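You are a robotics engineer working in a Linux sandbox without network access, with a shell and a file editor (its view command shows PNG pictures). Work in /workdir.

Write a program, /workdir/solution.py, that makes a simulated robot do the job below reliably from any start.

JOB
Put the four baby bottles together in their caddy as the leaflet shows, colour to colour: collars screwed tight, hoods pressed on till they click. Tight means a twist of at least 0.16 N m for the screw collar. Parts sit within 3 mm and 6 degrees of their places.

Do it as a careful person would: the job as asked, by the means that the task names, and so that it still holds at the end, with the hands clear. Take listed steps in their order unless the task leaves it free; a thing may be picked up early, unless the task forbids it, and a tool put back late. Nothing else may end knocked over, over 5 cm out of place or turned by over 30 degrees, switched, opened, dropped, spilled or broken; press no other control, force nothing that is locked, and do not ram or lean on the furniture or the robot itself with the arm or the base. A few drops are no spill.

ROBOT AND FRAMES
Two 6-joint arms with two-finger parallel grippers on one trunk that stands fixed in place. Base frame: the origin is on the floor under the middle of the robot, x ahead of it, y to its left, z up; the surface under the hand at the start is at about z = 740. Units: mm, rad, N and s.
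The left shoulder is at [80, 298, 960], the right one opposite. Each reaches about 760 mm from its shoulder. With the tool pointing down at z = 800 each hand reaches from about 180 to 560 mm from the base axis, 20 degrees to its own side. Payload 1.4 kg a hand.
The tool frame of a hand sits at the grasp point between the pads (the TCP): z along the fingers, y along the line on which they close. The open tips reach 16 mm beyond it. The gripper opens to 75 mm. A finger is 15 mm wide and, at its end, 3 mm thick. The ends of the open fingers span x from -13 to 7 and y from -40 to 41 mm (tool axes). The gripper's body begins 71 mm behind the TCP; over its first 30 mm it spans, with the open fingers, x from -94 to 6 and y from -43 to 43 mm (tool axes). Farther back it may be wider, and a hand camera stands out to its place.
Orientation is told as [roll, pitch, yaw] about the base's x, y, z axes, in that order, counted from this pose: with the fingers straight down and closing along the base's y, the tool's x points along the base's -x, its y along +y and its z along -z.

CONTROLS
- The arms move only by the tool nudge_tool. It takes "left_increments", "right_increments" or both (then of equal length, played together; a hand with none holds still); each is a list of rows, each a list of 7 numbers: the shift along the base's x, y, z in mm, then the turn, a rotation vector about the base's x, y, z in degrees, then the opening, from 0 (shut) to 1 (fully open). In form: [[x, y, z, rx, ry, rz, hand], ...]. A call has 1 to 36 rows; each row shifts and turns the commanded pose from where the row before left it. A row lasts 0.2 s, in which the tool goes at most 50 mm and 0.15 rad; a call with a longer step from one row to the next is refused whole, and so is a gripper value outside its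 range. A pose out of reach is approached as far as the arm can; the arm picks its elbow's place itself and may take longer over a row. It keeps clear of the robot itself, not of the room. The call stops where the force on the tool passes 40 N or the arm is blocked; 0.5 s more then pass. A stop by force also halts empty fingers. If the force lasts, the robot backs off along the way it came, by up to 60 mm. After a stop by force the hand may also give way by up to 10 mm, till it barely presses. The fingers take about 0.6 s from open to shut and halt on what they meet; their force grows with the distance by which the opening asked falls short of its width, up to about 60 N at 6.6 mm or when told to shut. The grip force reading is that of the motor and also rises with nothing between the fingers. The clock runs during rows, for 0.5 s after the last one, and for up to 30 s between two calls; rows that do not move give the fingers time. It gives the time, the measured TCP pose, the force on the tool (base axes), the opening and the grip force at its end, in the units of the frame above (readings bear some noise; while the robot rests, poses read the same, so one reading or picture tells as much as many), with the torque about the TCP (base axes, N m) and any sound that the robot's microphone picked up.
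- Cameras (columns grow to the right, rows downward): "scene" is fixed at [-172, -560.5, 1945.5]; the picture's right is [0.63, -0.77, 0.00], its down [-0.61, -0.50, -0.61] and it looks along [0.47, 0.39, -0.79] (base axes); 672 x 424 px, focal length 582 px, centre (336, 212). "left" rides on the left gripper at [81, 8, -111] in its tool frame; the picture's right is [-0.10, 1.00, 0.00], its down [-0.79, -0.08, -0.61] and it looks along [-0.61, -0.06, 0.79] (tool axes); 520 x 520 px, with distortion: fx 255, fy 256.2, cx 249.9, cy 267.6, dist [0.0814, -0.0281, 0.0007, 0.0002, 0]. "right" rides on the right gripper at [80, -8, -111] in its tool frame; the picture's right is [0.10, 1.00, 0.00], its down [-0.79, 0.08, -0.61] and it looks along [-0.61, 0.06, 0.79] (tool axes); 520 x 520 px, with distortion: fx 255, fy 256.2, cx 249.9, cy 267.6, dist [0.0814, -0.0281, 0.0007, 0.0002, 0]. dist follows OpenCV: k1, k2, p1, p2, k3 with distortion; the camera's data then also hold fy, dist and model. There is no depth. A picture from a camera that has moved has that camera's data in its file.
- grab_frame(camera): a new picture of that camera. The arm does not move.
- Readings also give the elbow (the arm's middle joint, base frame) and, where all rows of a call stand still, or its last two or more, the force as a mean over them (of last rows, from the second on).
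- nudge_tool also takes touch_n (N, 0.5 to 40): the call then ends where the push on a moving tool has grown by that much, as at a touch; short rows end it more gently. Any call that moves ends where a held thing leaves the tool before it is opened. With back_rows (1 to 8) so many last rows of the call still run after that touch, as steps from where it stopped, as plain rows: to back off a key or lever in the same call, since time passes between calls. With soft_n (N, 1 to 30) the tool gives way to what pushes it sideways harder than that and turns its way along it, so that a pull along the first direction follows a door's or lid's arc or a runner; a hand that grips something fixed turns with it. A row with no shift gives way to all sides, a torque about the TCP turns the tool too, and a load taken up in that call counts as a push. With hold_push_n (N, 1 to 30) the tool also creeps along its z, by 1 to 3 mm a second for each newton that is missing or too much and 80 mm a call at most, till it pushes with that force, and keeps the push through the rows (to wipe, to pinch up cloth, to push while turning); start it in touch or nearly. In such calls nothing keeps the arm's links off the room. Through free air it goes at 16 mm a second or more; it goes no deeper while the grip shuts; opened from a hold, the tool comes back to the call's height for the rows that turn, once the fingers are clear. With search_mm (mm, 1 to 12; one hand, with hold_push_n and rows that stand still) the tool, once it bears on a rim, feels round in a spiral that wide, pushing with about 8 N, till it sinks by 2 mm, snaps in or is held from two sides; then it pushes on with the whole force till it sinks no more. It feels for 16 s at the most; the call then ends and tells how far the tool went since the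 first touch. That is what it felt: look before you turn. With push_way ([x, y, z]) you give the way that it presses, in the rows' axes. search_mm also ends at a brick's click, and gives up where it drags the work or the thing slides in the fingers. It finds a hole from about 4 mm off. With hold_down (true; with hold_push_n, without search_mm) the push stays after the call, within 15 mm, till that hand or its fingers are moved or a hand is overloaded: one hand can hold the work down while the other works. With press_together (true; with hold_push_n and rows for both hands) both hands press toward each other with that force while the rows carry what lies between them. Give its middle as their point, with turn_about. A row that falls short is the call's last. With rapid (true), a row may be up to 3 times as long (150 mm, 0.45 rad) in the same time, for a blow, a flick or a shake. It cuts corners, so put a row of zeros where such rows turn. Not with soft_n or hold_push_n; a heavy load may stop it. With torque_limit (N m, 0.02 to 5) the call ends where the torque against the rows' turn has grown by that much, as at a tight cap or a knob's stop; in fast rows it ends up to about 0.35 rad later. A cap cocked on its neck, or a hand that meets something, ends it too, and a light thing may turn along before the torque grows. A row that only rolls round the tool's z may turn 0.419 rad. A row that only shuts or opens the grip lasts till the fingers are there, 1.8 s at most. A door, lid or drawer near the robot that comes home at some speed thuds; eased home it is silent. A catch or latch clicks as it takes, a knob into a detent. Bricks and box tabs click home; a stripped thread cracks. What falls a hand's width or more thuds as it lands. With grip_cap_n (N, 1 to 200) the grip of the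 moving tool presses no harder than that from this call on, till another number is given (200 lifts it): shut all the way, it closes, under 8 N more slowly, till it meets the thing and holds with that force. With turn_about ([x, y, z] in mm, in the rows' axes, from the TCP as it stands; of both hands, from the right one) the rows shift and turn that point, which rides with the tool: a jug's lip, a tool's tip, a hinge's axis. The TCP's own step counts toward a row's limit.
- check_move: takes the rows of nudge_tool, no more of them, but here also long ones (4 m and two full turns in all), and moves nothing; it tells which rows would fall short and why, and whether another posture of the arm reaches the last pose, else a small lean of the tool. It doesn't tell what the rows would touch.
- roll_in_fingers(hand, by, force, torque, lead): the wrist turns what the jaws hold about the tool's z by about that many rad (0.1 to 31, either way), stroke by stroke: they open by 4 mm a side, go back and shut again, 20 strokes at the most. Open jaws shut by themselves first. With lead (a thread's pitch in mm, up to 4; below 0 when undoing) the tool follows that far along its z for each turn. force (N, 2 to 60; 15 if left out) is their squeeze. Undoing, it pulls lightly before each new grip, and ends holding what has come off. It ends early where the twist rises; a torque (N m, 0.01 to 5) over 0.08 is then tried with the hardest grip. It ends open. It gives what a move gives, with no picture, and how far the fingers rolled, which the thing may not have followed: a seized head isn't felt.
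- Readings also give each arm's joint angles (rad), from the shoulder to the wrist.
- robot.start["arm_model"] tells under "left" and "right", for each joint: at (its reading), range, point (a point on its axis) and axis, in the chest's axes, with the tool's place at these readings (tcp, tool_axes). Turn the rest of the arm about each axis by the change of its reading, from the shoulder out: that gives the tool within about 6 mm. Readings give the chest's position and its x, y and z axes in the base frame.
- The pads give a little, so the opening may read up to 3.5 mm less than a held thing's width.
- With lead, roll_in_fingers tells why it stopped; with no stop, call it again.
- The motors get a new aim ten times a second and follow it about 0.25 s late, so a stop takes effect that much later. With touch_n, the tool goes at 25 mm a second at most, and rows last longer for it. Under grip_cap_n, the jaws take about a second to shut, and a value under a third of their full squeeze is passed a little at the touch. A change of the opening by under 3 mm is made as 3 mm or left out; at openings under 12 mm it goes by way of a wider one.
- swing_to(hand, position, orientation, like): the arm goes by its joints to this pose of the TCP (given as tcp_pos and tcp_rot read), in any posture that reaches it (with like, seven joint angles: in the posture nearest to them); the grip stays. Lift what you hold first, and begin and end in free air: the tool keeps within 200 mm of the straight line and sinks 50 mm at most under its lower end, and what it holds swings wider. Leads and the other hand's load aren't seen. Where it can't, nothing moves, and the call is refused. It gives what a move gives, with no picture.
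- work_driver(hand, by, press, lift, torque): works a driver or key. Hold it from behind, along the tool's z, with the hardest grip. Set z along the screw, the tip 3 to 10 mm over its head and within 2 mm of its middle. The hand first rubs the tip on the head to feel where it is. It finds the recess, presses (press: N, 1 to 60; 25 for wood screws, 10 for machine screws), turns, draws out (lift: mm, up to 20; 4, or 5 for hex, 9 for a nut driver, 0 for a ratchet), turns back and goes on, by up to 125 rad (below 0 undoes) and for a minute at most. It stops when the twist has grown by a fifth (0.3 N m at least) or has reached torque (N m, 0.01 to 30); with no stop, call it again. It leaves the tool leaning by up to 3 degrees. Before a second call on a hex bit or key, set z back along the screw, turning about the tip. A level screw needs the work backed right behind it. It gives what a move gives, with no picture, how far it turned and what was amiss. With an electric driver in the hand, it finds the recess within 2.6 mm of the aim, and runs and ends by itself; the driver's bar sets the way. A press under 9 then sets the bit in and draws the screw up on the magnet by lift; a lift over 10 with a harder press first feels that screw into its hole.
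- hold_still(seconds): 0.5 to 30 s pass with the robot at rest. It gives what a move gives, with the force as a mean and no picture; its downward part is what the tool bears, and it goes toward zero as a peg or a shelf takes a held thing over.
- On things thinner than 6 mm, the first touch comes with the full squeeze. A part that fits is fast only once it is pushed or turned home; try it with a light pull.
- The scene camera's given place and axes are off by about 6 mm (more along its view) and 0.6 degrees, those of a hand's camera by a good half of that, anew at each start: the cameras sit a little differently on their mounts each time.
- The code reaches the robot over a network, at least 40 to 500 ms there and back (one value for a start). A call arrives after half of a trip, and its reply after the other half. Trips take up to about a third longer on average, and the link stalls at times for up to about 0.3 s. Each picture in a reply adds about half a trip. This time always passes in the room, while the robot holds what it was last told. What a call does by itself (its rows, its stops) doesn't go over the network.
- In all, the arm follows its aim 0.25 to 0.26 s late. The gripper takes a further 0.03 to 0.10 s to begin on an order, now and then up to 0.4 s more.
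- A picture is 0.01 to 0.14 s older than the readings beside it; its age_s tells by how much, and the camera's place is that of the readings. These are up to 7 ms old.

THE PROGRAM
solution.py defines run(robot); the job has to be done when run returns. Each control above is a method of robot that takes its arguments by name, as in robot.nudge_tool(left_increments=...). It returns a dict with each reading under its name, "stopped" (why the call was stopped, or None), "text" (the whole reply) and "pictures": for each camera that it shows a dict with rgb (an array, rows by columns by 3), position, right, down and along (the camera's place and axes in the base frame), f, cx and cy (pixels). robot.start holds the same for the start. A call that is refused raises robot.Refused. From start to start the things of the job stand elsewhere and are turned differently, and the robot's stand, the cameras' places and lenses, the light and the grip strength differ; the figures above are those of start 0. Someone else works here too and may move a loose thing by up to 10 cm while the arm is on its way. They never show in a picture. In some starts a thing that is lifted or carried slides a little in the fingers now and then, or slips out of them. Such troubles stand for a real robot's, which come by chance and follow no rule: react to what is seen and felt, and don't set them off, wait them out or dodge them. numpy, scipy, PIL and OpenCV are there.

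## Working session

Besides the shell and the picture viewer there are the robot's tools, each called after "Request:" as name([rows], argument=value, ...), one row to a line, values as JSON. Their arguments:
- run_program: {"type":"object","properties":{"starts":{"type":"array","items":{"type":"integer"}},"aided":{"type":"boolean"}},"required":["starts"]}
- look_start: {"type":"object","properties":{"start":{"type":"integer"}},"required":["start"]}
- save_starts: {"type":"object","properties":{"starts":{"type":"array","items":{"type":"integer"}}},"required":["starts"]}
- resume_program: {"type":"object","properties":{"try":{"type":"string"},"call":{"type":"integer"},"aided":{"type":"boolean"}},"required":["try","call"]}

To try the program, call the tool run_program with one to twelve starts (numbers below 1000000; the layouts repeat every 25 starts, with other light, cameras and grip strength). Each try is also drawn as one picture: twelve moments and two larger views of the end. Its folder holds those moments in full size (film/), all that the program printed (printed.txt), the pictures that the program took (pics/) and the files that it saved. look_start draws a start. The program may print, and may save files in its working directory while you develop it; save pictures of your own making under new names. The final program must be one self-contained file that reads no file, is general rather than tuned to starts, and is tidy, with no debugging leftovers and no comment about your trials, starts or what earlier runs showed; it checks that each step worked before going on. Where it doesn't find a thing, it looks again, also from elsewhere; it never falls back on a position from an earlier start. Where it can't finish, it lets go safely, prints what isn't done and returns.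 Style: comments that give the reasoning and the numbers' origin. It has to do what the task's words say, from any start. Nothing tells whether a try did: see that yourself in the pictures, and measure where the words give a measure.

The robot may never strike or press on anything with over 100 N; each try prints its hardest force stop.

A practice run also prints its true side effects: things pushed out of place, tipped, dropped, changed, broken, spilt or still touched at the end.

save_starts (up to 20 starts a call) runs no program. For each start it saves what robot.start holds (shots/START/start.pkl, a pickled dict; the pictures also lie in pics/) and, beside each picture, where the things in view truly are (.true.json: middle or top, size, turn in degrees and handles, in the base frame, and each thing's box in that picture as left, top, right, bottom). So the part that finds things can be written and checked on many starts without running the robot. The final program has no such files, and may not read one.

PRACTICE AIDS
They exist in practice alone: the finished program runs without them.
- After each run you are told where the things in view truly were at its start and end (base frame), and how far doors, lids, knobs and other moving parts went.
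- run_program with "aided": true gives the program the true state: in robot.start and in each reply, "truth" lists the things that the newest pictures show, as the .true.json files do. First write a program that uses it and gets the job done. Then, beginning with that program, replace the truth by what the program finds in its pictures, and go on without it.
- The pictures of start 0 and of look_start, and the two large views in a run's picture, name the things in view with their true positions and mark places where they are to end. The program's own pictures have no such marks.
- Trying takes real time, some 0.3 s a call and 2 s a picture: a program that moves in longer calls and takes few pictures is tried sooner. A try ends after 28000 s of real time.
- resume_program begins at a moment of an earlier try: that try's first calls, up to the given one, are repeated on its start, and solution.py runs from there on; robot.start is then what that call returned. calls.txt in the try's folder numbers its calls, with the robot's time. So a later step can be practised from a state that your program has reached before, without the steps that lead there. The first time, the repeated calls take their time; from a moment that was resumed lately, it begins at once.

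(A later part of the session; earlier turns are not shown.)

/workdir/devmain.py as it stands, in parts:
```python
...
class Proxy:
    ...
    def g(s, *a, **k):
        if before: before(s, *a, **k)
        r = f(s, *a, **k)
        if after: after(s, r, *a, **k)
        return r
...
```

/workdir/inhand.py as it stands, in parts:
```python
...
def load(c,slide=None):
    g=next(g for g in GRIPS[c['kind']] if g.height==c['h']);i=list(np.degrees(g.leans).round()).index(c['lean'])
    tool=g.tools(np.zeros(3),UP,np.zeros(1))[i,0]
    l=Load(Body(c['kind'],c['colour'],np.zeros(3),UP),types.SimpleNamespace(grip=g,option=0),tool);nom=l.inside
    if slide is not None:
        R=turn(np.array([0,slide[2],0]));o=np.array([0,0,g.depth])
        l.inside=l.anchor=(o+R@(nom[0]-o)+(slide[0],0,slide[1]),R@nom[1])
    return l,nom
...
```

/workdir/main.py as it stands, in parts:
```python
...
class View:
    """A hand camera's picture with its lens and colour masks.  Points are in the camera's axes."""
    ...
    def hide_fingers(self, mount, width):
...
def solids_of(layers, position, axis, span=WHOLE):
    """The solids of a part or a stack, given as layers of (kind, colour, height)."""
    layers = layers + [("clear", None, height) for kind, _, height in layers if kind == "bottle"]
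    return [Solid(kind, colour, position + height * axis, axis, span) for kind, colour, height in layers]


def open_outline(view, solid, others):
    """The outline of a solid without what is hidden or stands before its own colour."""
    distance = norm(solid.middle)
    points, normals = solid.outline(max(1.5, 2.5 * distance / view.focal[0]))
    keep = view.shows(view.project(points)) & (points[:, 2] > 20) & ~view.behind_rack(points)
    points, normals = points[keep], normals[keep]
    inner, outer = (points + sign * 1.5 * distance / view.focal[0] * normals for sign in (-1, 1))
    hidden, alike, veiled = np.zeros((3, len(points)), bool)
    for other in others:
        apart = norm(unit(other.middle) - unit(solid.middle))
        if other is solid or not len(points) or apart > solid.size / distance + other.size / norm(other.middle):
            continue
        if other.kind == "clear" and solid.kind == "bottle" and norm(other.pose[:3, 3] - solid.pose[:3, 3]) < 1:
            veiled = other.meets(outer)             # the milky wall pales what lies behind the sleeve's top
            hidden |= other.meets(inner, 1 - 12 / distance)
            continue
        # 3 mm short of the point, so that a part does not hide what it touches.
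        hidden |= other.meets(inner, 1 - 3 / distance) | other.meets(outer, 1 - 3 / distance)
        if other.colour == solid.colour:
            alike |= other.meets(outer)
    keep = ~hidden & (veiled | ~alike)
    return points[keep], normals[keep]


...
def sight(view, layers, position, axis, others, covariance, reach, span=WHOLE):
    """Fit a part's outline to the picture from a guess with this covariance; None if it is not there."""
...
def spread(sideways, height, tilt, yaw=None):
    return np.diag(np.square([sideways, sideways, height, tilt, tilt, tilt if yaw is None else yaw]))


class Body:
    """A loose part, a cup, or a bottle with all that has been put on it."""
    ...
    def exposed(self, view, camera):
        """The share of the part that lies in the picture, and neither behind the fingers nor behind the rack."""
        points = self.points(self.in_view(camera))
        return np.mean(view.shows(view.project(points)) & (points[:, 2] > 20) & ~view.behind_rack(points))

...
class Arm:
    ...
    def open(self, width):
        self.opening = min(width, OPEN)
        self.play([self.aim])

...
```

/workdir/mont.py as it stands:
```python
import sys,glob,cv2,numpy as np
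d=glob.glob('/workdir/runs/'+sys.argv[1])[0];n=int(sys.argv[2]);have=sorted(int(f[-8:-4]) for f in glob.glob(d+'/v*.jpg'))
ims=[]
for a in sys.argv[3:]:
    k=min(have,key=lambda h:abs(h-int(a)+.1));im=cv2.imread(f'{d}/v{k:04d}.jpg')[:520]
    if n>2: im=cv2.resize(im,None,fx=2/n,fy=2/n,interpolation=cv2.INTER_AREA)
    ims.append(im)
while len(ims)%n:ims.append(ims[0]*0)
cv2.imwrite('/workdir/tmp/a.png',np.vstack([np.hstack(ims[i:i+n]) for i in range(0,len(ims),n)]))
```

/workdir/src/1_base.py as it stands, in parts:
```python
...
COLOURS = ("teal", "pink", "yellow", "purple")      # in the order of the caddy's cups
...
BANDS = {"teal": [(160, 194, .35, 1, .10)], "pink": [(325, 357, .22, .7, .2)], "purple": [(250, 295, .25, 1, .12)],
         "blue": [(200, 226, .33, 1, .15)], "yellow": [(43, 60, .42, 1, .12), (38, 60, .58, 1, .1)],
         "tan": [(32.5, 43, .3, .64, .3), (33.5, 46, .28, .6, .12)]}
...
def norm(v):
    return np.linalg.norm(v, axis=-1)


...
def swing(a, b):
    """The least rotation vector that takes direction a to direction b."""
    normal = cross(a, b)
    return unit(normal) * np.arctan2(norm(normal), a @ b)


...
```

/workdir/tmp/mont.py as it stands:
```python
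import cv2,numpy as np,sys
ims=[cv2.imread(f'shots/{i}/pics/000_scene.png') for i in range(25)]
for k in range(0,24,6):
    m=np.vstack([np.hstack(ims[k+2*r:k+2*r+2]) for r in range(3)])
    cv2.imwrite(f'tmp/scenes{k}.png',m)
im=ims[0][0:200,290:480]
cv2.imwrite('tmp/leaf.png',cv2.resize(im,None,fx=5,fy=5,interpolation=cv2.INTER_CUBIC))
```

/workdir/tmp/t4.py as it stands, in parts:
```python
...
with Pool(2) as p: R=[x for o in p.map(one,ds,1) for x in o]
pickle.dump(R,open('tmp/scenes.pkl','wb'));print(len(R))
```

Request:
run_program(starts=[31,26,43,28,29,27], aided=true)

```text
start 31: the program ran to its end; ended at 2692 s after 1157 calls; force stops 0; side effects: none; picture: runs/064_start31/film.png
truly, at the start (base frame, mm): bottle caddy middle [392.0, -91.0, 756.0], turned -179.0 degrees; baby bottle middle [495.0, 445.0, 790.0], turned 118.0 degrees; vent tube middle [580.0, -424.0, 753.0], turned -147.0 degrees; teat middle [377.0, -182.0, 760.0], turned 54.0 degrees; baby bottle middle [450.0, 71.0, 790.0], turned 27.0 degrees; vent tube middle [307.0, -516.0, 753.0], turned -136.0 degrees; teat middle [520.0, -304.0, 760.0], turned -18.0 degrees; baby bottle middle [712.0, 316.0, 790.0], turned 110.0 degrees; vent tube middle [315.0, -382.0, 753.0], turned 98.0 degrees; teat middle [551.0, 36.0, 760.0], turned 78.0 degrees; baby bottle middle [411.0, 212.0, 790.0], turned -144.0 degrees; vent tube middle [405.0, -512.0, 753.0], turned -61.0 degrees; teat middle [537.0, -533.0, 760.0], turned -23.0 degrees; screw collar middle [279.0, -307.0, 749.0], turned 81.0 degrees; bottle hood middle [566.0, 278.0, 764.0], turned -168.0 degrees; screw collar middle [395.0, -283.0, 749.0], turned -29.0 degrees
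truly, at the end (base frame, mm): bottle caddy middle [391.0, -91.0, 756.0], turned -179.0 degrees; baby bottle middle [516.0, -88.0, 798.0], turned -166.0 degrees; baby bottle middle [431.0, -90.0, 798.0], turned -19.0 degrees; baby bottle middle [351.0, -91.0, 798.0], turned 66.0 degrees; baby bottle middle [269.0, -95.0, 798.0], turned -151.0 degrees; vent tube middle [516.0, -89.0, 816.0], turned -115.0 degrees; screw collar middle [516.0, -88.0, 846.0], turned 144.0 degrees; bottle hood middle [516.0, -88.0, 874.0], turned 177.0 degrees; screw collar middle [431.0, -90.0, 846.0], turned -123.0 degrees; bottle hood middle [431.0, -90.0, 873.0], turned -139.0 degrees; screw collar middle [351.0, -91.0, 846.0], turned -72.0 degrees; bottle hood middle [351.0, -91.0, 873.0], turned 143.0 degrees; screw collar middle [269.0, -95.0, 846.0], turned -140.0 degrees; bottle hood middle [269.0, -95.0, 873.0], turned -18.0 degrees; drying stand middle [403.0, -456.0, 780.0], turned -91.0 degrees
Trying again: the right arm stopped: stopped in row 8 (right hand): the held thing left the tool; the commanded pose is now the measured one.
END calls 1157 clock 2692 real 1560 wait 1347

start 26: the program ran to its end; ended at 3181 s after 1586 calls; force stops 0; side effects: none; picture: runs/064_start26/film.png
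truly, at the start (base frame, mm): bottle caddy middle [546.0, 72.0, 756.0], turned -91.0 degrees; baby bottle middle [448.0, 56.0, 790.0], turned -24.0 degrees; vent tube middle [573.0, -410.0, 753.0], turned -154.0 degrees; teat middle [759.0, -341.0, 760.0], turned 165.0 degrees; baby bottle middle [389.0, 439.0, 790.0], turned 174.0 degrees; vent tube middle [423.0, -374.0, 753.0], turned -104.0 degrees; teat middle [445.0, -34.0, 760.0], turned -82.0 degrees; baby bottle middle [686.0, 243.0, 790.0], turned -163.0 degrees; vent tube middle [497.0, -397.0, 753.0], turned -75.0 degrees; teat middle [670.0, -3.0, 760.0], turned 117.0 degrees; baby bottle middle [512.0, 466.0, 790.0], turned 55.0 degrees; vent tube middle [369.0, -297.0, 753.0], turned -87.0 degrees; teat middle [556.0, -146.0, 760.0], turned 21.0 degrees; screw collar middle [359.0, -146.0, 749.0], turned 83.0 degrees; bottle hood middle [403.0, 306.0, 764.0], turned 78.0 degrees; screw collar middle [484.0, -197.0, 749.0], turned 3.0 degrees
truly, at the end (base frame, mm): bottle caddy middle [555.0, 74.0, 756.0], turned -108.0 degrees; baby bottle middle [592.0, 191.0, 798.0], turned 164.0 degrees; vent tube middle [567.0, 112.0, 816.0], turned -169.0 degrees; baby bottle middle [567.0, 112.0, 798.0], turned -101.0 degrees; vent tube middle [516.0, -44.0, 816.0], turned -121.0 degrees; baby bottle middle [543.0, 36.0, 798.0], turned -14.0 degrees; baby bottle middle [516.0, -44.0, 798.0], turned 44.0 degrees; vent tube middle [543.0, 36.0, 816.0], turned 173.0 degrees; bottle hood middle [592.0, 191.0, 873.0], turned 70.0 degrees; screw collar middle [567.0, 112.0, 846.0], turned -21.0 degrees; bottle hood middle [567.0, 112.0, 873.0], turned 77.0 degrees; screw collar middle [543.0, 36.0, 846.0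], turned 69.0 degrees; bottle hood middle [543.0, 36.0, 873.0], turned -18.0 degrees; screw collar middle [516.0, -44.0, 846.0], turned -121.0 degrees; bottle hood middle [516.0, -44.0, 874.0], turned 21.0 degrees; drying stand middle [529.0, -315.0, 780.0], turned -94.0 degrees
Trying again: the caddy is not where it was.
Trying again: the tan teat is not where it was.
Trying again: the tan teat is not where it was.
Trying again: the tan teat is not where it was.
Trying again: the purple collar does not go down on its seat.
END calls 1586 clock 3181 real 1992 wait 1551

start 43: the program ran to its end; ended at 2582 s after 1254 calls; force stops 0; side effects: db collar yellow is still touched; picture: runs/064_start43/film.png
truly, at the start (base frame, mm): bottle caddy middle [520.0, 76.0, 756.0], turned -89.0 degrees; baby bottle middle [557.0, 361.0, 790.0], turned -158.0 degrees; vent tube middle [368.0, -251.0, 753.0], turned -179.0 degrees; teat middle [442.0, -158.0, 760.0], turned 23.0 degrees; baby bottle middle [404.0, 267.0, 790.0], turned 19.0 degrees; vent tube middle [410.0, -237.0, 753.0], turned 19.0 degrees; teat middle [647.0, -244.0, 760.0], turned 67.0 degrees; baby bottle middle [335.0, 465.0, 790.0], turned 107.0 degrees; vent tube middle [691.0, -364.0, 753.0], turned -105.0 degrees; teat middle [625.0, -60.0, 760.0], turned 106.0 degrees; baby bottle middle [459.0, 439.0, 790.0], turned -170.0 degrees; vent tube middle [289.0, -330.0, 753.0], turned 155.0 degrees; screw collar middle [377.0, 61.0, 749.0], turned -21.0 degrees; bottle hood middle [412.0, 182.0, 764.0], turned 174.0 degrees; screw collar middle [573.0, -152.0, 749.0], turned 77.0 degrees; bottle hood middle [319.0, 306.0, 764.0], turned -75.0 degrees
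truly, at the end (base frame, mm): bottle caddy middle [494.0, 84.0, 756.0], turned -88.0 degrees; baby bottle middle [483.0, 222.0, 804.0], turned 1.0 degrees; vent tube middle [499.0, -40.0, 816.0], turned 150.0 degrees; baby bottle middle [493.0, 138.0, 803.0], turned 1.0 degrees; vent tube middle [202.0, 2.0, 959.0], turned 53.0 degrees; teat middle [244.0, -24.0, 980.0], turned -175.0 degrees; baby bottle middle [188.0, 11.0, 953.0], turned 71.0 degrees; vent tube middle [479.0, 231.0, 819.0], turned 115.0 degrees; teat middle [446.0, 186.0, 757.0], turned 47.0 degrees; baby bottle middle [499.0, -41.0, 798.0], turned 145.0 degrees; vent tube middle [494.0, 146.0, 820.0], turned 165.0 degrees; teat middle [499.0, -40.0, 870.0], turned 114.0 degrees; bottle hood middle [407.0, 184.0, 764.0], turned 176.0 degrees; screw collar middle [573.0, -152.0, 749.0], turned 77.0 degrees; bottle hood middle [319.0, 306.0, 764.0], turned -75.0 degrees; screw collar middle [230.0, -15.0, 975.0], turned -101.0 degrees
Trying again: the tan teat is not where it was.
Trying again: the yellow collar is not where it was.
Trying again: the left arm stopped: something is in the way.
Trying again: the left arm stopped: stopped in row 18 (left hand): the arm was blocked; the commanded pose is now the measured one.
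Trying again: the left arm stopped: something is in the way.
Trying again: the right arm stopped: stopped in row 18 (right hand): the arm was blocked; the commanded pose is now the measured one.
Trying again: the caddy is not where it was.
Trying again: the caddy is not where it was.
Trying again: the caddy is not where it was.
Trying again: the caddy was not found again.
Trying again: the caddy was not found again.
Trying again: the caddy was not found again.
Trying again: the caddy was not found again.
Trying again: the caddy was not found again.
Trying again: the caddy was not found again.
Trying again: the caddy was not found again.
Trying again: the caddy was not found again.
Trying again: the caddy was not found again.
Trying again: the caddy was not found again.
Giving up: too many tries went wrong.
Trying again: the caddy was not found again.
Trying again: the caddy was not found again.
Trying again: the caddy was not found again.
Trying again: the caddy was not found again.
Giving up: too many tries went wrong.
Not done on the teal bottle: hood.
Not done on the pink bottle: collar, hood.
Not done on the yellow bottle: collar, hood.
Not done on the purple bottle: hood.
END calls 1254 clock 2580 real 1837 wait 1465

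start 28: the program ran to its end; ended at 2091 s after 1139 calls; force stops 0; side effects: none; picture: runs/064_start28/film.png
truly, at the start (base frame, mm): bottle caddy middle [544.0, -9.0, 756.0], turned -86.0 degrees; baby bottle middle [568.0, 275.0, 790.0], turned -111.0 degrees; vent tube middle [620.0, -391.0, 753.0], turned -12.0 degrees; teat middle [325.0, 63.0, 760.0], turned -92.0 degrees; baby bottle middle [394.0, 461.0, 790.0], turned 76.0 degrees; vent tube middle [450.0, -454.0, 753.0], turned 26.0 degrees; teat middle [431.0, -231.0, 760.0], turned -131.0 degrees; baby bottle middle [514.0, 396.0, 790.0], turned -178.0 degrees; vent tube middle [530.0, -311.0, 753.0], turned 89.0 degrees; teat middle [546.0, -234.0, 760.0], turned 47.0 degrees; baby bottle middle [424.0, 24.0, 790.0], turned 8.0 degrees; vent tube middle [637.0, -298.0, 753.0], turned 145.0 degrees; teat middle [537.0, -481.0, 760.0], turned -34.0 degrees; screw collar middle [300.0, -372.0, 749.0], turned -171.0 degrees; bottle hood middle [327.0, 358.0, 764.0], turned 51.0 degrees; screw collar middle [333.0, -189.0, 749.0], turned 95.0 degrees
truly, at the end (base frame, mm): bottle caddy middle [503.0, -5.0, 756.0], turned -87.0 degrees; baby bottle middle [495.0, 119.0, 798.0], turned -35.0 degrees; vent tube middle [512.0, -129.0, 816.0], turned 141.0 degrees; baby bottle middle [502.0, 36.0, 798.0], turned 57.0 degrees; vent tube middle [502.0, 35.0, 816.0], turned 139.0 degrees; baby bottle middle [506.0, -46.0, 798.0], turned 162.0 degrees; vent tube middle [506.0, -46.0, 816.0], turned 136.0 degrees; teat middle [513.0, -129.0, 870.0], turned 120.0 degrees; baby bottle middle [511.0, -129.0, 798.0], turned 40.0 degrees; teat middle [506.0, -45.0, 870.0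], turned 62.0 degrees; screw collar middle [495.0, 119.0, 846.0], turned 112.0 degrees; bottle hood middle [495.0, 119.0, 874.0], turned 13.0 degrees; screw collar middle [502.0, 36.0, 846.0], turned -4.0 degrees; bottle hood middle [502.0, 36.0, 874.0], turned 111.0 degrees; screw collar middle [506.0, -46.0, 846.0], turned 104.0 degrees; bottle hood middle [506.0, -46.0, 874.0], turned -80.0 degrees
Trying again: the pink bottle is not where it was.
END calls 1139 clock 2091 real 1318 wait 1131

start 29: the program ran to its end; ended at 2194 s after 1159 calls; force stops 0; side effects: none; picture: runs/064_start29/film.png
truly, at the start (base frame, mm): bottle caddy middle [532.0, 60.0, 756.0], turned -90.0 degrees; baby bottle middle [487.0, 426.0, 790.0], turned 86.0 degrees; vent tube middle [480.0, -163.0, 753.0], turned 100.0 degrees; teat middle [328.0, -24.0, 760.0], turned 144.0 degrees; baby bottle middle [377.0, 152.0, 790.0], turned -121.0 degrees; vent tube middle [633.0, -272.0, 753.0], turned 136.0 degrees; teat middle [340.0, -410.0, 760.0], turned 83.0 degrees; baby bottle middle [499.0, 324.0, 790.0], turned -130.0 degrees; vent tube middle [584.0, -428.0, 753.0], turned -146.0 degrees; teat middle [615.0, 157.0, 760.0], turned -74.0 degrees; baby bottle middle [593.0, 482.0, 790.0], turned -73.0 degrees; vent tube middle [658.0, -329.0, 753.0], turned -103.0 degrees; teat middle [403.0, -32.0, 760.0], turned 156.0 degrees; screw collar middle [304.0, -215.0, 749.0], turned 19.0 degrees; bottle hood middle [388.0, 265.0, 764.0], turned 141.0 degrees; screw collar middle [507.0, -241.0, 749.0], turned -165.0 degrees
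truly, at the end (base frame, mm): bottle caddy middle [503.0, 87.0, 756.0], turned -98.0 degrees; baby bottle middle [519.0, 209.0, 798.0], turned -178.0 degrees; vent tube middle [508.0, 127.0, 816.0], turned 170.0 degrees; baby bottle middle [508.0, 127.0, 798.0], turned -65.0 degrees; vent tube middle [499.0, 47.0, 816.0], turned 171.0 degrees; baby bottle middle [498.0, 47.0, 798.0], turned -142.0 degrees; vent tube middle [485.0, -35.0, 816.0], turned -156.0 degrees; baby bottle middle [485.0, -35.0, 798.0], turned -104.0 degrees; vent tube middle [518.0, 209.0, 816.0], turned -130.0 degrees; screw collar middle [519.0, 209.0, 846.0], turned -4.0 degrees; bottle hood middle [519.0, 209.0, 873.0], turned 134.0 degrees; screw collar middle [508.0, 127.0, 846.0], turned 147.0 degrees; bottle hood middle [508.0, 127.0, 873.0], turned -33.0 degrees; screw collar middle [498.0, 47.0, 846.0], turned -157.0 degrees; bottle hood middle [498.0, 47.0, 873.0], turned 10.0 degrees; screw collar middle [485.0, -35.0, 846.0], turned 86.0 degrees
END calls 1159 clock 2194 real 1364 wait 1149

start 27: the program ran to its end; ended at 2237 s after 1124 calls; force stops 0; side effects: none; picture: runs/064_start27/film.png
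truly, at the start (base frame, mm): bottle caddy middle [538.0, 81.0, 756.0], turned -97.0 degrees; baby bottle middle [502.0, 353.0, 790.0], turned 70.0 degrees; vent tube middle [407.0, -272.0, 753.0], turned -106.0 degrees; teat middle [323.0, -222.0, 760.0], turned 110.0 degrees; baby bottle middle [392.0, 130.0, 790.0], turned 163.0 degrees; vent tube middle [341.0, -107.0, 753.0], turned -87.0 degrees; teat middle [380.0, -454.0, 760.0], turned -167.0 degrees; baby bottle middle [728.0, 350.0, 790.0], turned -160.0 degrees; vent tube middle [472.0, -390.0, 753.0], turned 97.0 degrees; teat middle [755.0, -364.0, 760.0], turned -104.0 degrees; baby bottle middle [346.0, 386.0, 790.0], turned -53.0 degrees; vent tube middle [564.0, -297.0, 793.0], turned -119.0 degrees; teat middle [717.0, -213.0, 760.0], turned 94.0 degrees; screw collar middle [295.0, -11.0, 749.0], turned -162.0 degrees; bottle hood middle [588.0, 358.0, 764.0], turned -7.0 degrees; screw collar middle [676.0, -293.0, 749.0], turned -150.0 degrees
truly, at the end (base frame, mm): bottle caddy middle [509.0, 91.0, 756.0], turned -101.0 degrees; baby bottle middle [532.0, 212.0, 798.0], turned -138.0 degrees; baby bottle middle [516.0, 133.0, 798.0], turned -37.0 degrees; vent tube middle [503.0, 51.0, 816.0], turned 134.0 degrees; baby bottle middle [503.0, 51.0, 798.0], turned -83.0 degrees; vent tube middle [516.0, 132.0, 816.0], turned -151.0 degrees; baby bottle middle [487.0, -28.0, 798.0], turned -66.0 degrees; vent tube middle [487.0, -29.0, 816.0], turned -53.0 degrees; screw collar middle [532.0, 212.0, 846.0], turned -143.0 degrees; bottle hood middle [532.0, 212.0, 873.0], turned -22.0 degrees; screw collar middle [516.0, 133.0, 846.0], turned -162.0 degrees; bottle hood middle [516.0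, 133.0, 873.0], turned 58.0 degrees; screw collar middle [503.0, 51.0, 846.0], turned -39.0 degrees; bottle hood middle [503.0, 51.0, 873.0], turned -24.0 degrees; screw collar middle [487.0, -28.0, 846.0], turned -80.0 degrees; bottle hood middle [487.0, -28.0, 873.0], turned -19.0 degrees
Trying again: the teal bottle is not where it was.
END calls 1124 clock 2237 real 1350 wait 1153
```

```bash
cd /workdir; W=170 ./lg 064_start43 0 9999 'TROUBLE|END|!!' | grep -v 'snap\|torque' | cut -c1-150 | head -14; n=$(grep -m1 "yellow collar is not where" runs/064_start43/log.txt | awk '{print $1}'); W=220 ./lg 064_start43 $((n-10)) $((n+110)) | grep -v search | head -80
```

```text
 435 946 TROUBLE the tan teat is not where it was
 782 1679 TROUBLE the yellow collar is not where it was
 816 1756 TROUBLE the left arm stopped: something is in the way
 822 1773 !! stopped in row 18 (left hand): the arm was blocked; the commanded pose is now the measured one []
 822 1773 TROUBLE the left arm stopped: stopped in row 18 (left hand): the arm was blocked; the commanded pose is now the measured one
 832 1795 TROUBLE the left arm stopped: something is in the way
 897 1954 !! stopped in row 18 (right hand): the arm was blocked; the commanded pose is now the measured one []
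 897 1954 TROUBLE the right arm stopped: stopped in row 18 (right hand): the arm was blocked; the commanded pose is now the measured one
 898 1954 TROUBLE the caddy is not where it was
 904 1965 TROUBLE the caddy is not where it was
 918 1988 TROUBLE the caddy is not where it was
 942 2028 TROUBLE the caddy was not found again
 966 2071 TROUBLE the caddy was not found again
 990 2118 TROUBLE the caddy was not found again
 774 1662 look l n5 | +yellow bottle [499.7 38.9 748.3] t0 s69 T [-4.7 4.1 -0.3] tilt 0 | +yellow collar [499.9 39.2 843.9] t4 s2 
 774 1662 == fit collar real 944 wait 786
 774 1662 seated False [0.3 0.3 95.6] yellow collar [499.9 39.2 843.9] t4 s2
 774 1662 inspect [499.9 39.2 843.9]
 776 1665 look l n5 | +yellow bottle [499.6 38.9 748.3] t0 s70 T [-4.6 4.1 -0.3] tilt 0 | +yellow collar [500.8 39. 842.9] t4 s3 
 778 1669 look l n7 | +yellow bottle [499.6 38.9 748.3] t0 s71 T [-4.6 4.1 -0.3] tilt 0 | +yellow collar [500.7 39.2 843.] t4 s4 
 778 1669 seated True [1.1 0.3 94.7] yellow collar [500.7 39.2 843.] t4 s4
 778 1669 stroke left lean 30.0 deg 132 N 12
 778 1669 approach left yellow collar [500.7 39.2 843.] t4 s4 q [61. 93. 94. 113. 206. 116.]
 780 1676 look l n5 | -yellow collar [500.7 39.2 843.] t4 s4 
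 782 1679 look l n5 | -yellow collar [500.7 39.2 843.] t4 s4 
 782 1679 TROUBLE the yellow collar is not where it was
 783 1682 == fit collar real 953 wait 793
 786 1692 look r n6
 788 1695 look r n2
 790 1700 look r n9
 792 1705 look r n9
 792 1705 == fit collar real 967 wait 804
 792 1705 seated False [1.1 -0.1 94.9] yellow collar [500.7 38.8 843.1] t6 s2a
 792 1705 inspect [500.7 38.8 843.1]
 794 1708 look r n8
 796 1712 look r n7
 796 1712 seated False [1. 0.1 94.5] yellow collar [500.6 39. 842.8] t6 s4a
 796 1712 == caddy [498.7 79.5] [445, 472, 511, 513]
 796 1712 == fit collar real 971 wait 807
 796 1712 seated False [1. 0.1 94.5] yellow collar [500.6 39. 842.8] t6 s4a
 796 1712 take grip 3 lean 24.0 open 72 cost 0.1 0.1 seat [499.6 38.9 843.3] [0. 0. 1.]
 797 1719 approach left yellow collar [500.6 39. 842.8] t6 s4a q [50. 87. 105. 92. 153. 10.]
 799 1724 look l n5 | +yellow collar [500. 39.7 843.5] t6 s5a 
 801 1728 look l n5 | +yellow collar [499.6 40. 843.9] t6 s6a 
 803 1731 look l n5 | +yellow collar [499.4 40.2 843.8] t5 s7a 
 805 1734 look l n5 | -yellow collar [499.4 40.2 843.8] t5 s7a 
 806 1736 shut 52.4 21.7
 807 1739 line [-1.3 -0.7 -40.] w 52.4
 808 1739 look l n4 load UNSEEN in [5.2 0. 20.] a-23.9 w52.4 at [498.6 39.8 898.6] 0.71/104 - | Xyellow collar [499.4 40.2 843.8] t5 s7a 
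 808 1739 put q [53. 77. 123. 76. 157. -4.] [499.6 38.9 843.3] [0. 0. 1.]
 810 1742 look l n2 sig [0.3 0.4 0.5] load UNSEEN in [5.2 0. 20.] a-23.9 w52.4 at [497.6 37.9 902.3] - - | -yellow bottle [499.6 38.9 748.3] t0 s81 T [-6.4 3.1 58.8] tilt 4
 813 1749 settle 3 off [-0.2 0.8 0.3]
 816 1756 TROUBLE the left arm stopped: something is in the way
 818 1759 look l n2 sig [0.3 0.4 0.5] load ok in [5. -0.3 20.9] a-20.9 w52.4 at [499.4 39.8 918.5] - 0.50/85 | -yellow bottle [499.6 38.9 748.3] t0 s81 T [-0.6 -76.9 -0.3] tilt 0
 818 1759 put q [83. 94. 133. 54. 159. 0.] [400. -75. 740.] [0. 0. 1.]
 820 1763 look l n1 load UNSEEN in [5. -0.3 20.9] a-20.9 w52.5 at [434.4 -114.6 831.8] - -
 822 1773 !! stopped in row 18 (left hand): the arm was blocked; the commanded pose is now the measured one []
 822 1773 TROUBLE the left arm stopped: stopped in row 18 (left hand): the arm was blocked; the commanded pose is now the measured one
 823 1773 look l n1 load UNSEEN in [5. -0.3 20.9] a-20.9 w52.5 at [453.3 -132. 821.3] - -
 823 1773 put q [-34. 39. 236. 6. 160. 0.] [355. 405. 740.] [0. 0. 1.]
 826 1781 look l n1 load UNSEEN in [5. -0.3 20.9] a-20.9 w52.6 at [336.4 408.6 754.6] - -
 829 1789 settle 3 off [0.4 0.4 0.]
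 832 1795 TROUBLE the left arm stopped: something is in the way
 835 1800 == fit collar real 1036 wait 867
 838 1804 look l n3
 840 1808 look l n3
 842 1813 look l n5
 845 1824 look r n3
 847 1828 look r n1
 850 1840 look l n2
 852 1844 look l n3
 854 1850 look l n3
 856 1854 look l n4
 856 1854 == fit collar real 1063 wait 884
 856 1854 STAND_UP yellow collar [351. 402.8 767.5] t92 s2a
 856 1854 take grip 2.5 lean 84.0 open 72 cost 0.9 0.1 RELAY [400. -65.3 767.4] [-0. -1. 0.]
 856 1854 approach left yellow collar [351. 402.8 767.5] t92 s2a q [-52. 76. 172. 89. 121. -22.]
 858 1864 look l n4 | +yellow collar [350.9 403.1 767.5] t91 s3a 
 860 1867 look l n4 | +yellow collar [350.8 403.1 767.6] t91 s4a 
 862 1871 look l n4 | +yellow collar [350.9 403.1 767.5] t91 s5a 
 864 1874 look l n4 | +yellow collar [350.9 403.1 767.5] t90 s6a 
 865 1876 shut 53.3 21.5
 866 1877 line [1. 0.7 -76.3] w 53.3
 867 1877 look l n3 load UNSEEN in [5.1 -0. 7.3] a-83.5 w53.3 at [352.5 404.1 786.4] - - | Xyellow collar [350.9 403.1 767.5] t90 s6a 
 867 1877 put q [99. 116. 93. 97. 195. -62.] [400. -65.3 767.4] [-0. -1. 0.]
 869 1885 look l n3 load UNSEEN in [5.1 -0. 7.3] a-83.5 w53.3 at [397.9 -66.5 790.2] - -
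 872 1893 settle 3 off [-0.8 0.3 0.4]
 878 1901 look l n4 | +yellow collar [395.6 -66.2 767.6] t90 s2a 
 878 1901 == fit collar real 1093 wait 908
 878 1901 STAND_UP yellow collar [395.6 -66.2 767.6] t90 s2a
 878 1901 take grip 2.5 lean 48.0 open 72 cost 1.2 0.5 RELAY [355. 75. 740.] [0. 0. 1.]
 879 1912 approach right yellow collar [395.6 -66.2 767.6] t90 s2a q [22. 74. 210. 11. 82. 180.]
 881 1917 look r n3 | -yellow collar [395.6 -66.2 767.6] t90 s2a 
 883 1921 look r n4 | +yellow collar [395.7 -66.4 767.] t90 s3a 
```

```bash
cd /workdir; W=250 ./lg 064_start43 735 775 | grep -v search | head -30; ./py mont.py 064_start43 4 765 768 774 776 778 780 782 794 796 799 805 808
```

```text
 736 1586 look r n7 | +purple collar [503.5 -42.6 837.3] t0 s16 
 739 1593 shut 53.2 57.6
 740 1594 press 24.0 4 F [0.1, 0.1, 21.3] M [0.1, -0.13, 0.02] tcp [499.3 -46.4 852.9] w 53.2
 741 1597 !! stopped in row 6 (right hand): the torque grew by the amount asked; the commanded pose is now the measured one []
 741 1597 press 24 15 F [-0.2, -0.2, -0.3] M [0.05, -0.06, -0.03] tcp [500.2 -42.9 857.3] w 53.2
 742 1598 twist stopped in row 6 (right hand): the torque grew by the amount asked; the commanded pose is now the measured one {'torque_limit': 0.17} purple collar [503.2 -42.8 837.7] t0 s16 
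 744 1601 look r n9 | +purple collar [503.7 -43. 837.4] t0 s17 
 744 1601 == fit collar real 912 wait 758
 744 1601 take grip 3 lean 24.0 open 72 cost 0.2 0.1 seat [499.7 38.9 843.3] [0. 0. 1.]
 746 1608 approach left yellow collar [423.1 -70.9 741.7] t0 s61 q [84. 112. 96. 96. 196. 117.]
 748 1615 look l n7 | +yellow collar [423.1 -70.6 741.] t1 s62 
 750 1618 look l n7 | +yellow collar [423.1 -70.6 740.9] t1 s63 
 753 1624 look l n4 | +yellow collar [423.1 -70.6 740.7] t1 s64 
 756 1632 settle 3 off [-0.8 0.5 -0.6]
 757 1632 look l n3 | +yellow collar [423.1 -70.6 740.6] t1 s65 
 758 1634 shut 53.8 21.5
 759 1636 line [-0.1 -0. -76.1] w 53.8
 760 1636 look l n6 load ok in [6.4 -0.2 21.6] a-24.4 w53.8 at [423.1 -70.3 758.7] 0.74/113 0.78/136 | Xyellow collar [423.1 -70.6 740.6] t1 s65 
 760 1636 put q [53. 77. 124. 75. 157. -4.] [499.7 38.9 843.3] [0. 0. 1.]
 762 1641 look l n3 sig [0.3 0.3 0.4] load ok in [6.4 -0.2 21.4] a-23.9 w53.8 at [500.6 38.2 904.2] 0.78/136 0.66/116 | +yellow bottle [499.7 38.9 748.3] t0 s66 T [-5.7 4.1 -0.3] tilt 0
 765 1647 look l n3 sig [0.3 0.3 0.4] load ok in [6.7 -0.2 21.] a-24.5 w53.8 at [498.4 40.8 856.2] 0.66/116 0.70/102 | +yellow bottle [499.7 38.9 748.3] t0 s67 T [-5.7 4.1 -0.3] tilt 0
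 768 1655 settle 3 off [-0.1 0.4 0.9]
 769 1655 look l n3 sig [0.3 0.3 0.3] load ok in [6.7 -0.2 20.9] a-24.4 w53.6 at [500.1 39.6 856.6] 0.70/102 0.71/104 | +yellow bottle [499.7 38.9 748.3] t0 s68 T [-5.7 4.1 -0.3] tilt 0
 770 1657 line [-0.8 -0.3 -1.] w 53.6
 774 1662 look l n5 | +yellow bottle [499.7 38.9 748.3] t0 s69 T [-4.7 4.1 -0.3] tilt 0 | +yellow collar [499.9 39.2 843.9] t4 s2 
 774 1662 == fit collar real 944 wait 786
 774 1662 seated False [0.3 0.3 95.6] yellow collar [499.9 39.2 843.9] t4 s2
 774 1662 inspect [499.9 39.2 843.9]
```

View /workdir/tmp/a.png

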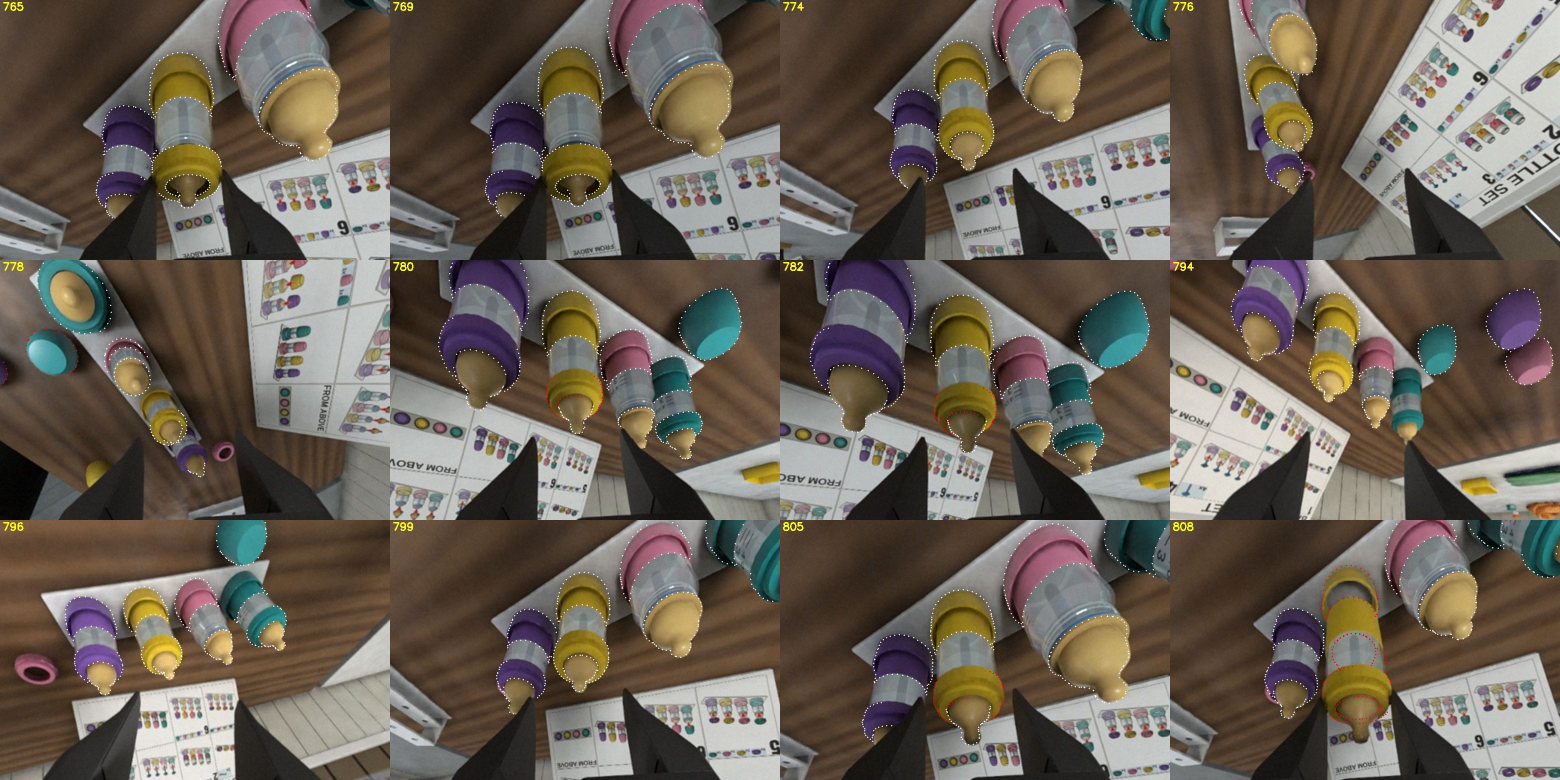

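```bash
cd /workdir; ./py tmp/t4.py; cat > tmp/t11.py <<'E'
from rp import *
import pickle,os,collections
from multiprocessing import Pool
R=pickle.load(open('tmp/scenes.pkl','rb'))
src=__import__('inspect').getsource(M.open_outline)
old=M.open_outline
exec(src.replace('def open_outline','def oo2').replace('other.colour == solid.colour','other.colour == solid.colour or {other.colour, solid.colour} == {"tan", "yellow"}'),vars(M))
T0=[(32.5,42,.33,.62,.3)];Y0=[(41,60,.56,1,.15)];T1=BANDS['tan'];Y1=BANDS['yellow']
V={'old':(T0,Y0,0),'cur':(T1,Y1,0),'cur+alike':(T1,Y1,1),'Y2':(T1,[(45,60,.45,1,.12),(42,60,.56,1,.1),(38,60,.64,1,.1)],0),'Y2+alike':(T1,[(45,60,.45,1,.12),(42,60,.56,1,.1),(38,60,.64,1,.1)],1)}
def one(x):
    r,n,pf,mount,w,inr,bs=x;out=[];todo=[]
    for i,(k,c,l,po,ax,sp,se) in enumerate(bs):
        if k=='collar' and norm(po)<400 and po[2]>60:
            for k2,c2,l2,po2,ax2,_,_ in bs:
                if k2=='bottle' and c2==c and len(l2)>2 and norm(po2+95*ax2-po)<4: todo.append((i,po2+95*ax2,ax2))
    if not todo: return []
    p=json.load(open(pf[:-3]+'json'));p['rgb']=cv2.imread(pf)[:,:,::-1]
    S=[solids_of(l,po,ax,sp) for k,c,l,po,ax,sp,se in bs];S=[s if min(x.middle[2] for x in s)>30 else [] for s in S]
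    for name,(t,y,al) in V.items():
        M.BANDS['tan'],M.BANDS['yellow']=t,y;M.open_outline=M.oo2 if al else old
        v=View(p);v.hide_fingers(mount,w)
        for i,po,ax in todo:
            k,c,l,_,_,sp,se=bs[i];b=Body(k,c,po,ax)
            if b.exposed(v,np.eye(4))<.6 or c!='yellow' and name!='old':continue
            s=sight(v,l,po,ax,[x for j,y in enumerate(S) if j!=i for x in y],spread(3,3,.08),6,sp)
            out.append((name,c,r,n,s and (s.support,s.count,np.degrees(norm(swing(s.axis,ax))))))
    return out
with Pool(2) as p: O=[x for o in p.map(one,R,20) for x in o]
for c in COLOURS:
    for name in V:
        o=[x[4] for x in O if x[0]==name and x[1]==c];g=np.array([x for x in o if x])
        if o:print(c,name,len(o),'%.3f sup %.3f n %.0f'%(len(g)/len(o),g[:,0].mean(),g[:,1].mean()),'tilt',np.percentile(g[:,2],[50,90,97,100]))
E
./py tmp/t11.py
```

```text
7190
teal old 168 1.000 sup 0.827 n 88 tilt [0.67 1.62 4.1  6.97]
pink old 164 0.988 sup 0.822 n 96 tilt [0.58 1.47 3.22 4.6 ]
yellow old 193 0.886 sup 0.802 n 87 tilt [0.79 1.71 3.07 4.79]
yellow cur 193 0.959 sup 0.778 n 85 tilt [1.21 4.94 6.5  7.28]
yellow cur+alike 193 0.953 sup 0.858 n 74 tilt [1.07 2.43 3.41 6.9 ]
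yellow Y2 193 0.917 sup 0.796 n 87 tilt [0.75 2.02 3.78 6.71]
yellow Y2+alike 193 0.907 sup 0.835 n 71 tilt [1.12 2.53 3.32 5.78]
purple old 161 0.988 sup 0.828 n 91 tilt [0.74 1.55 2.49 5.05]
```

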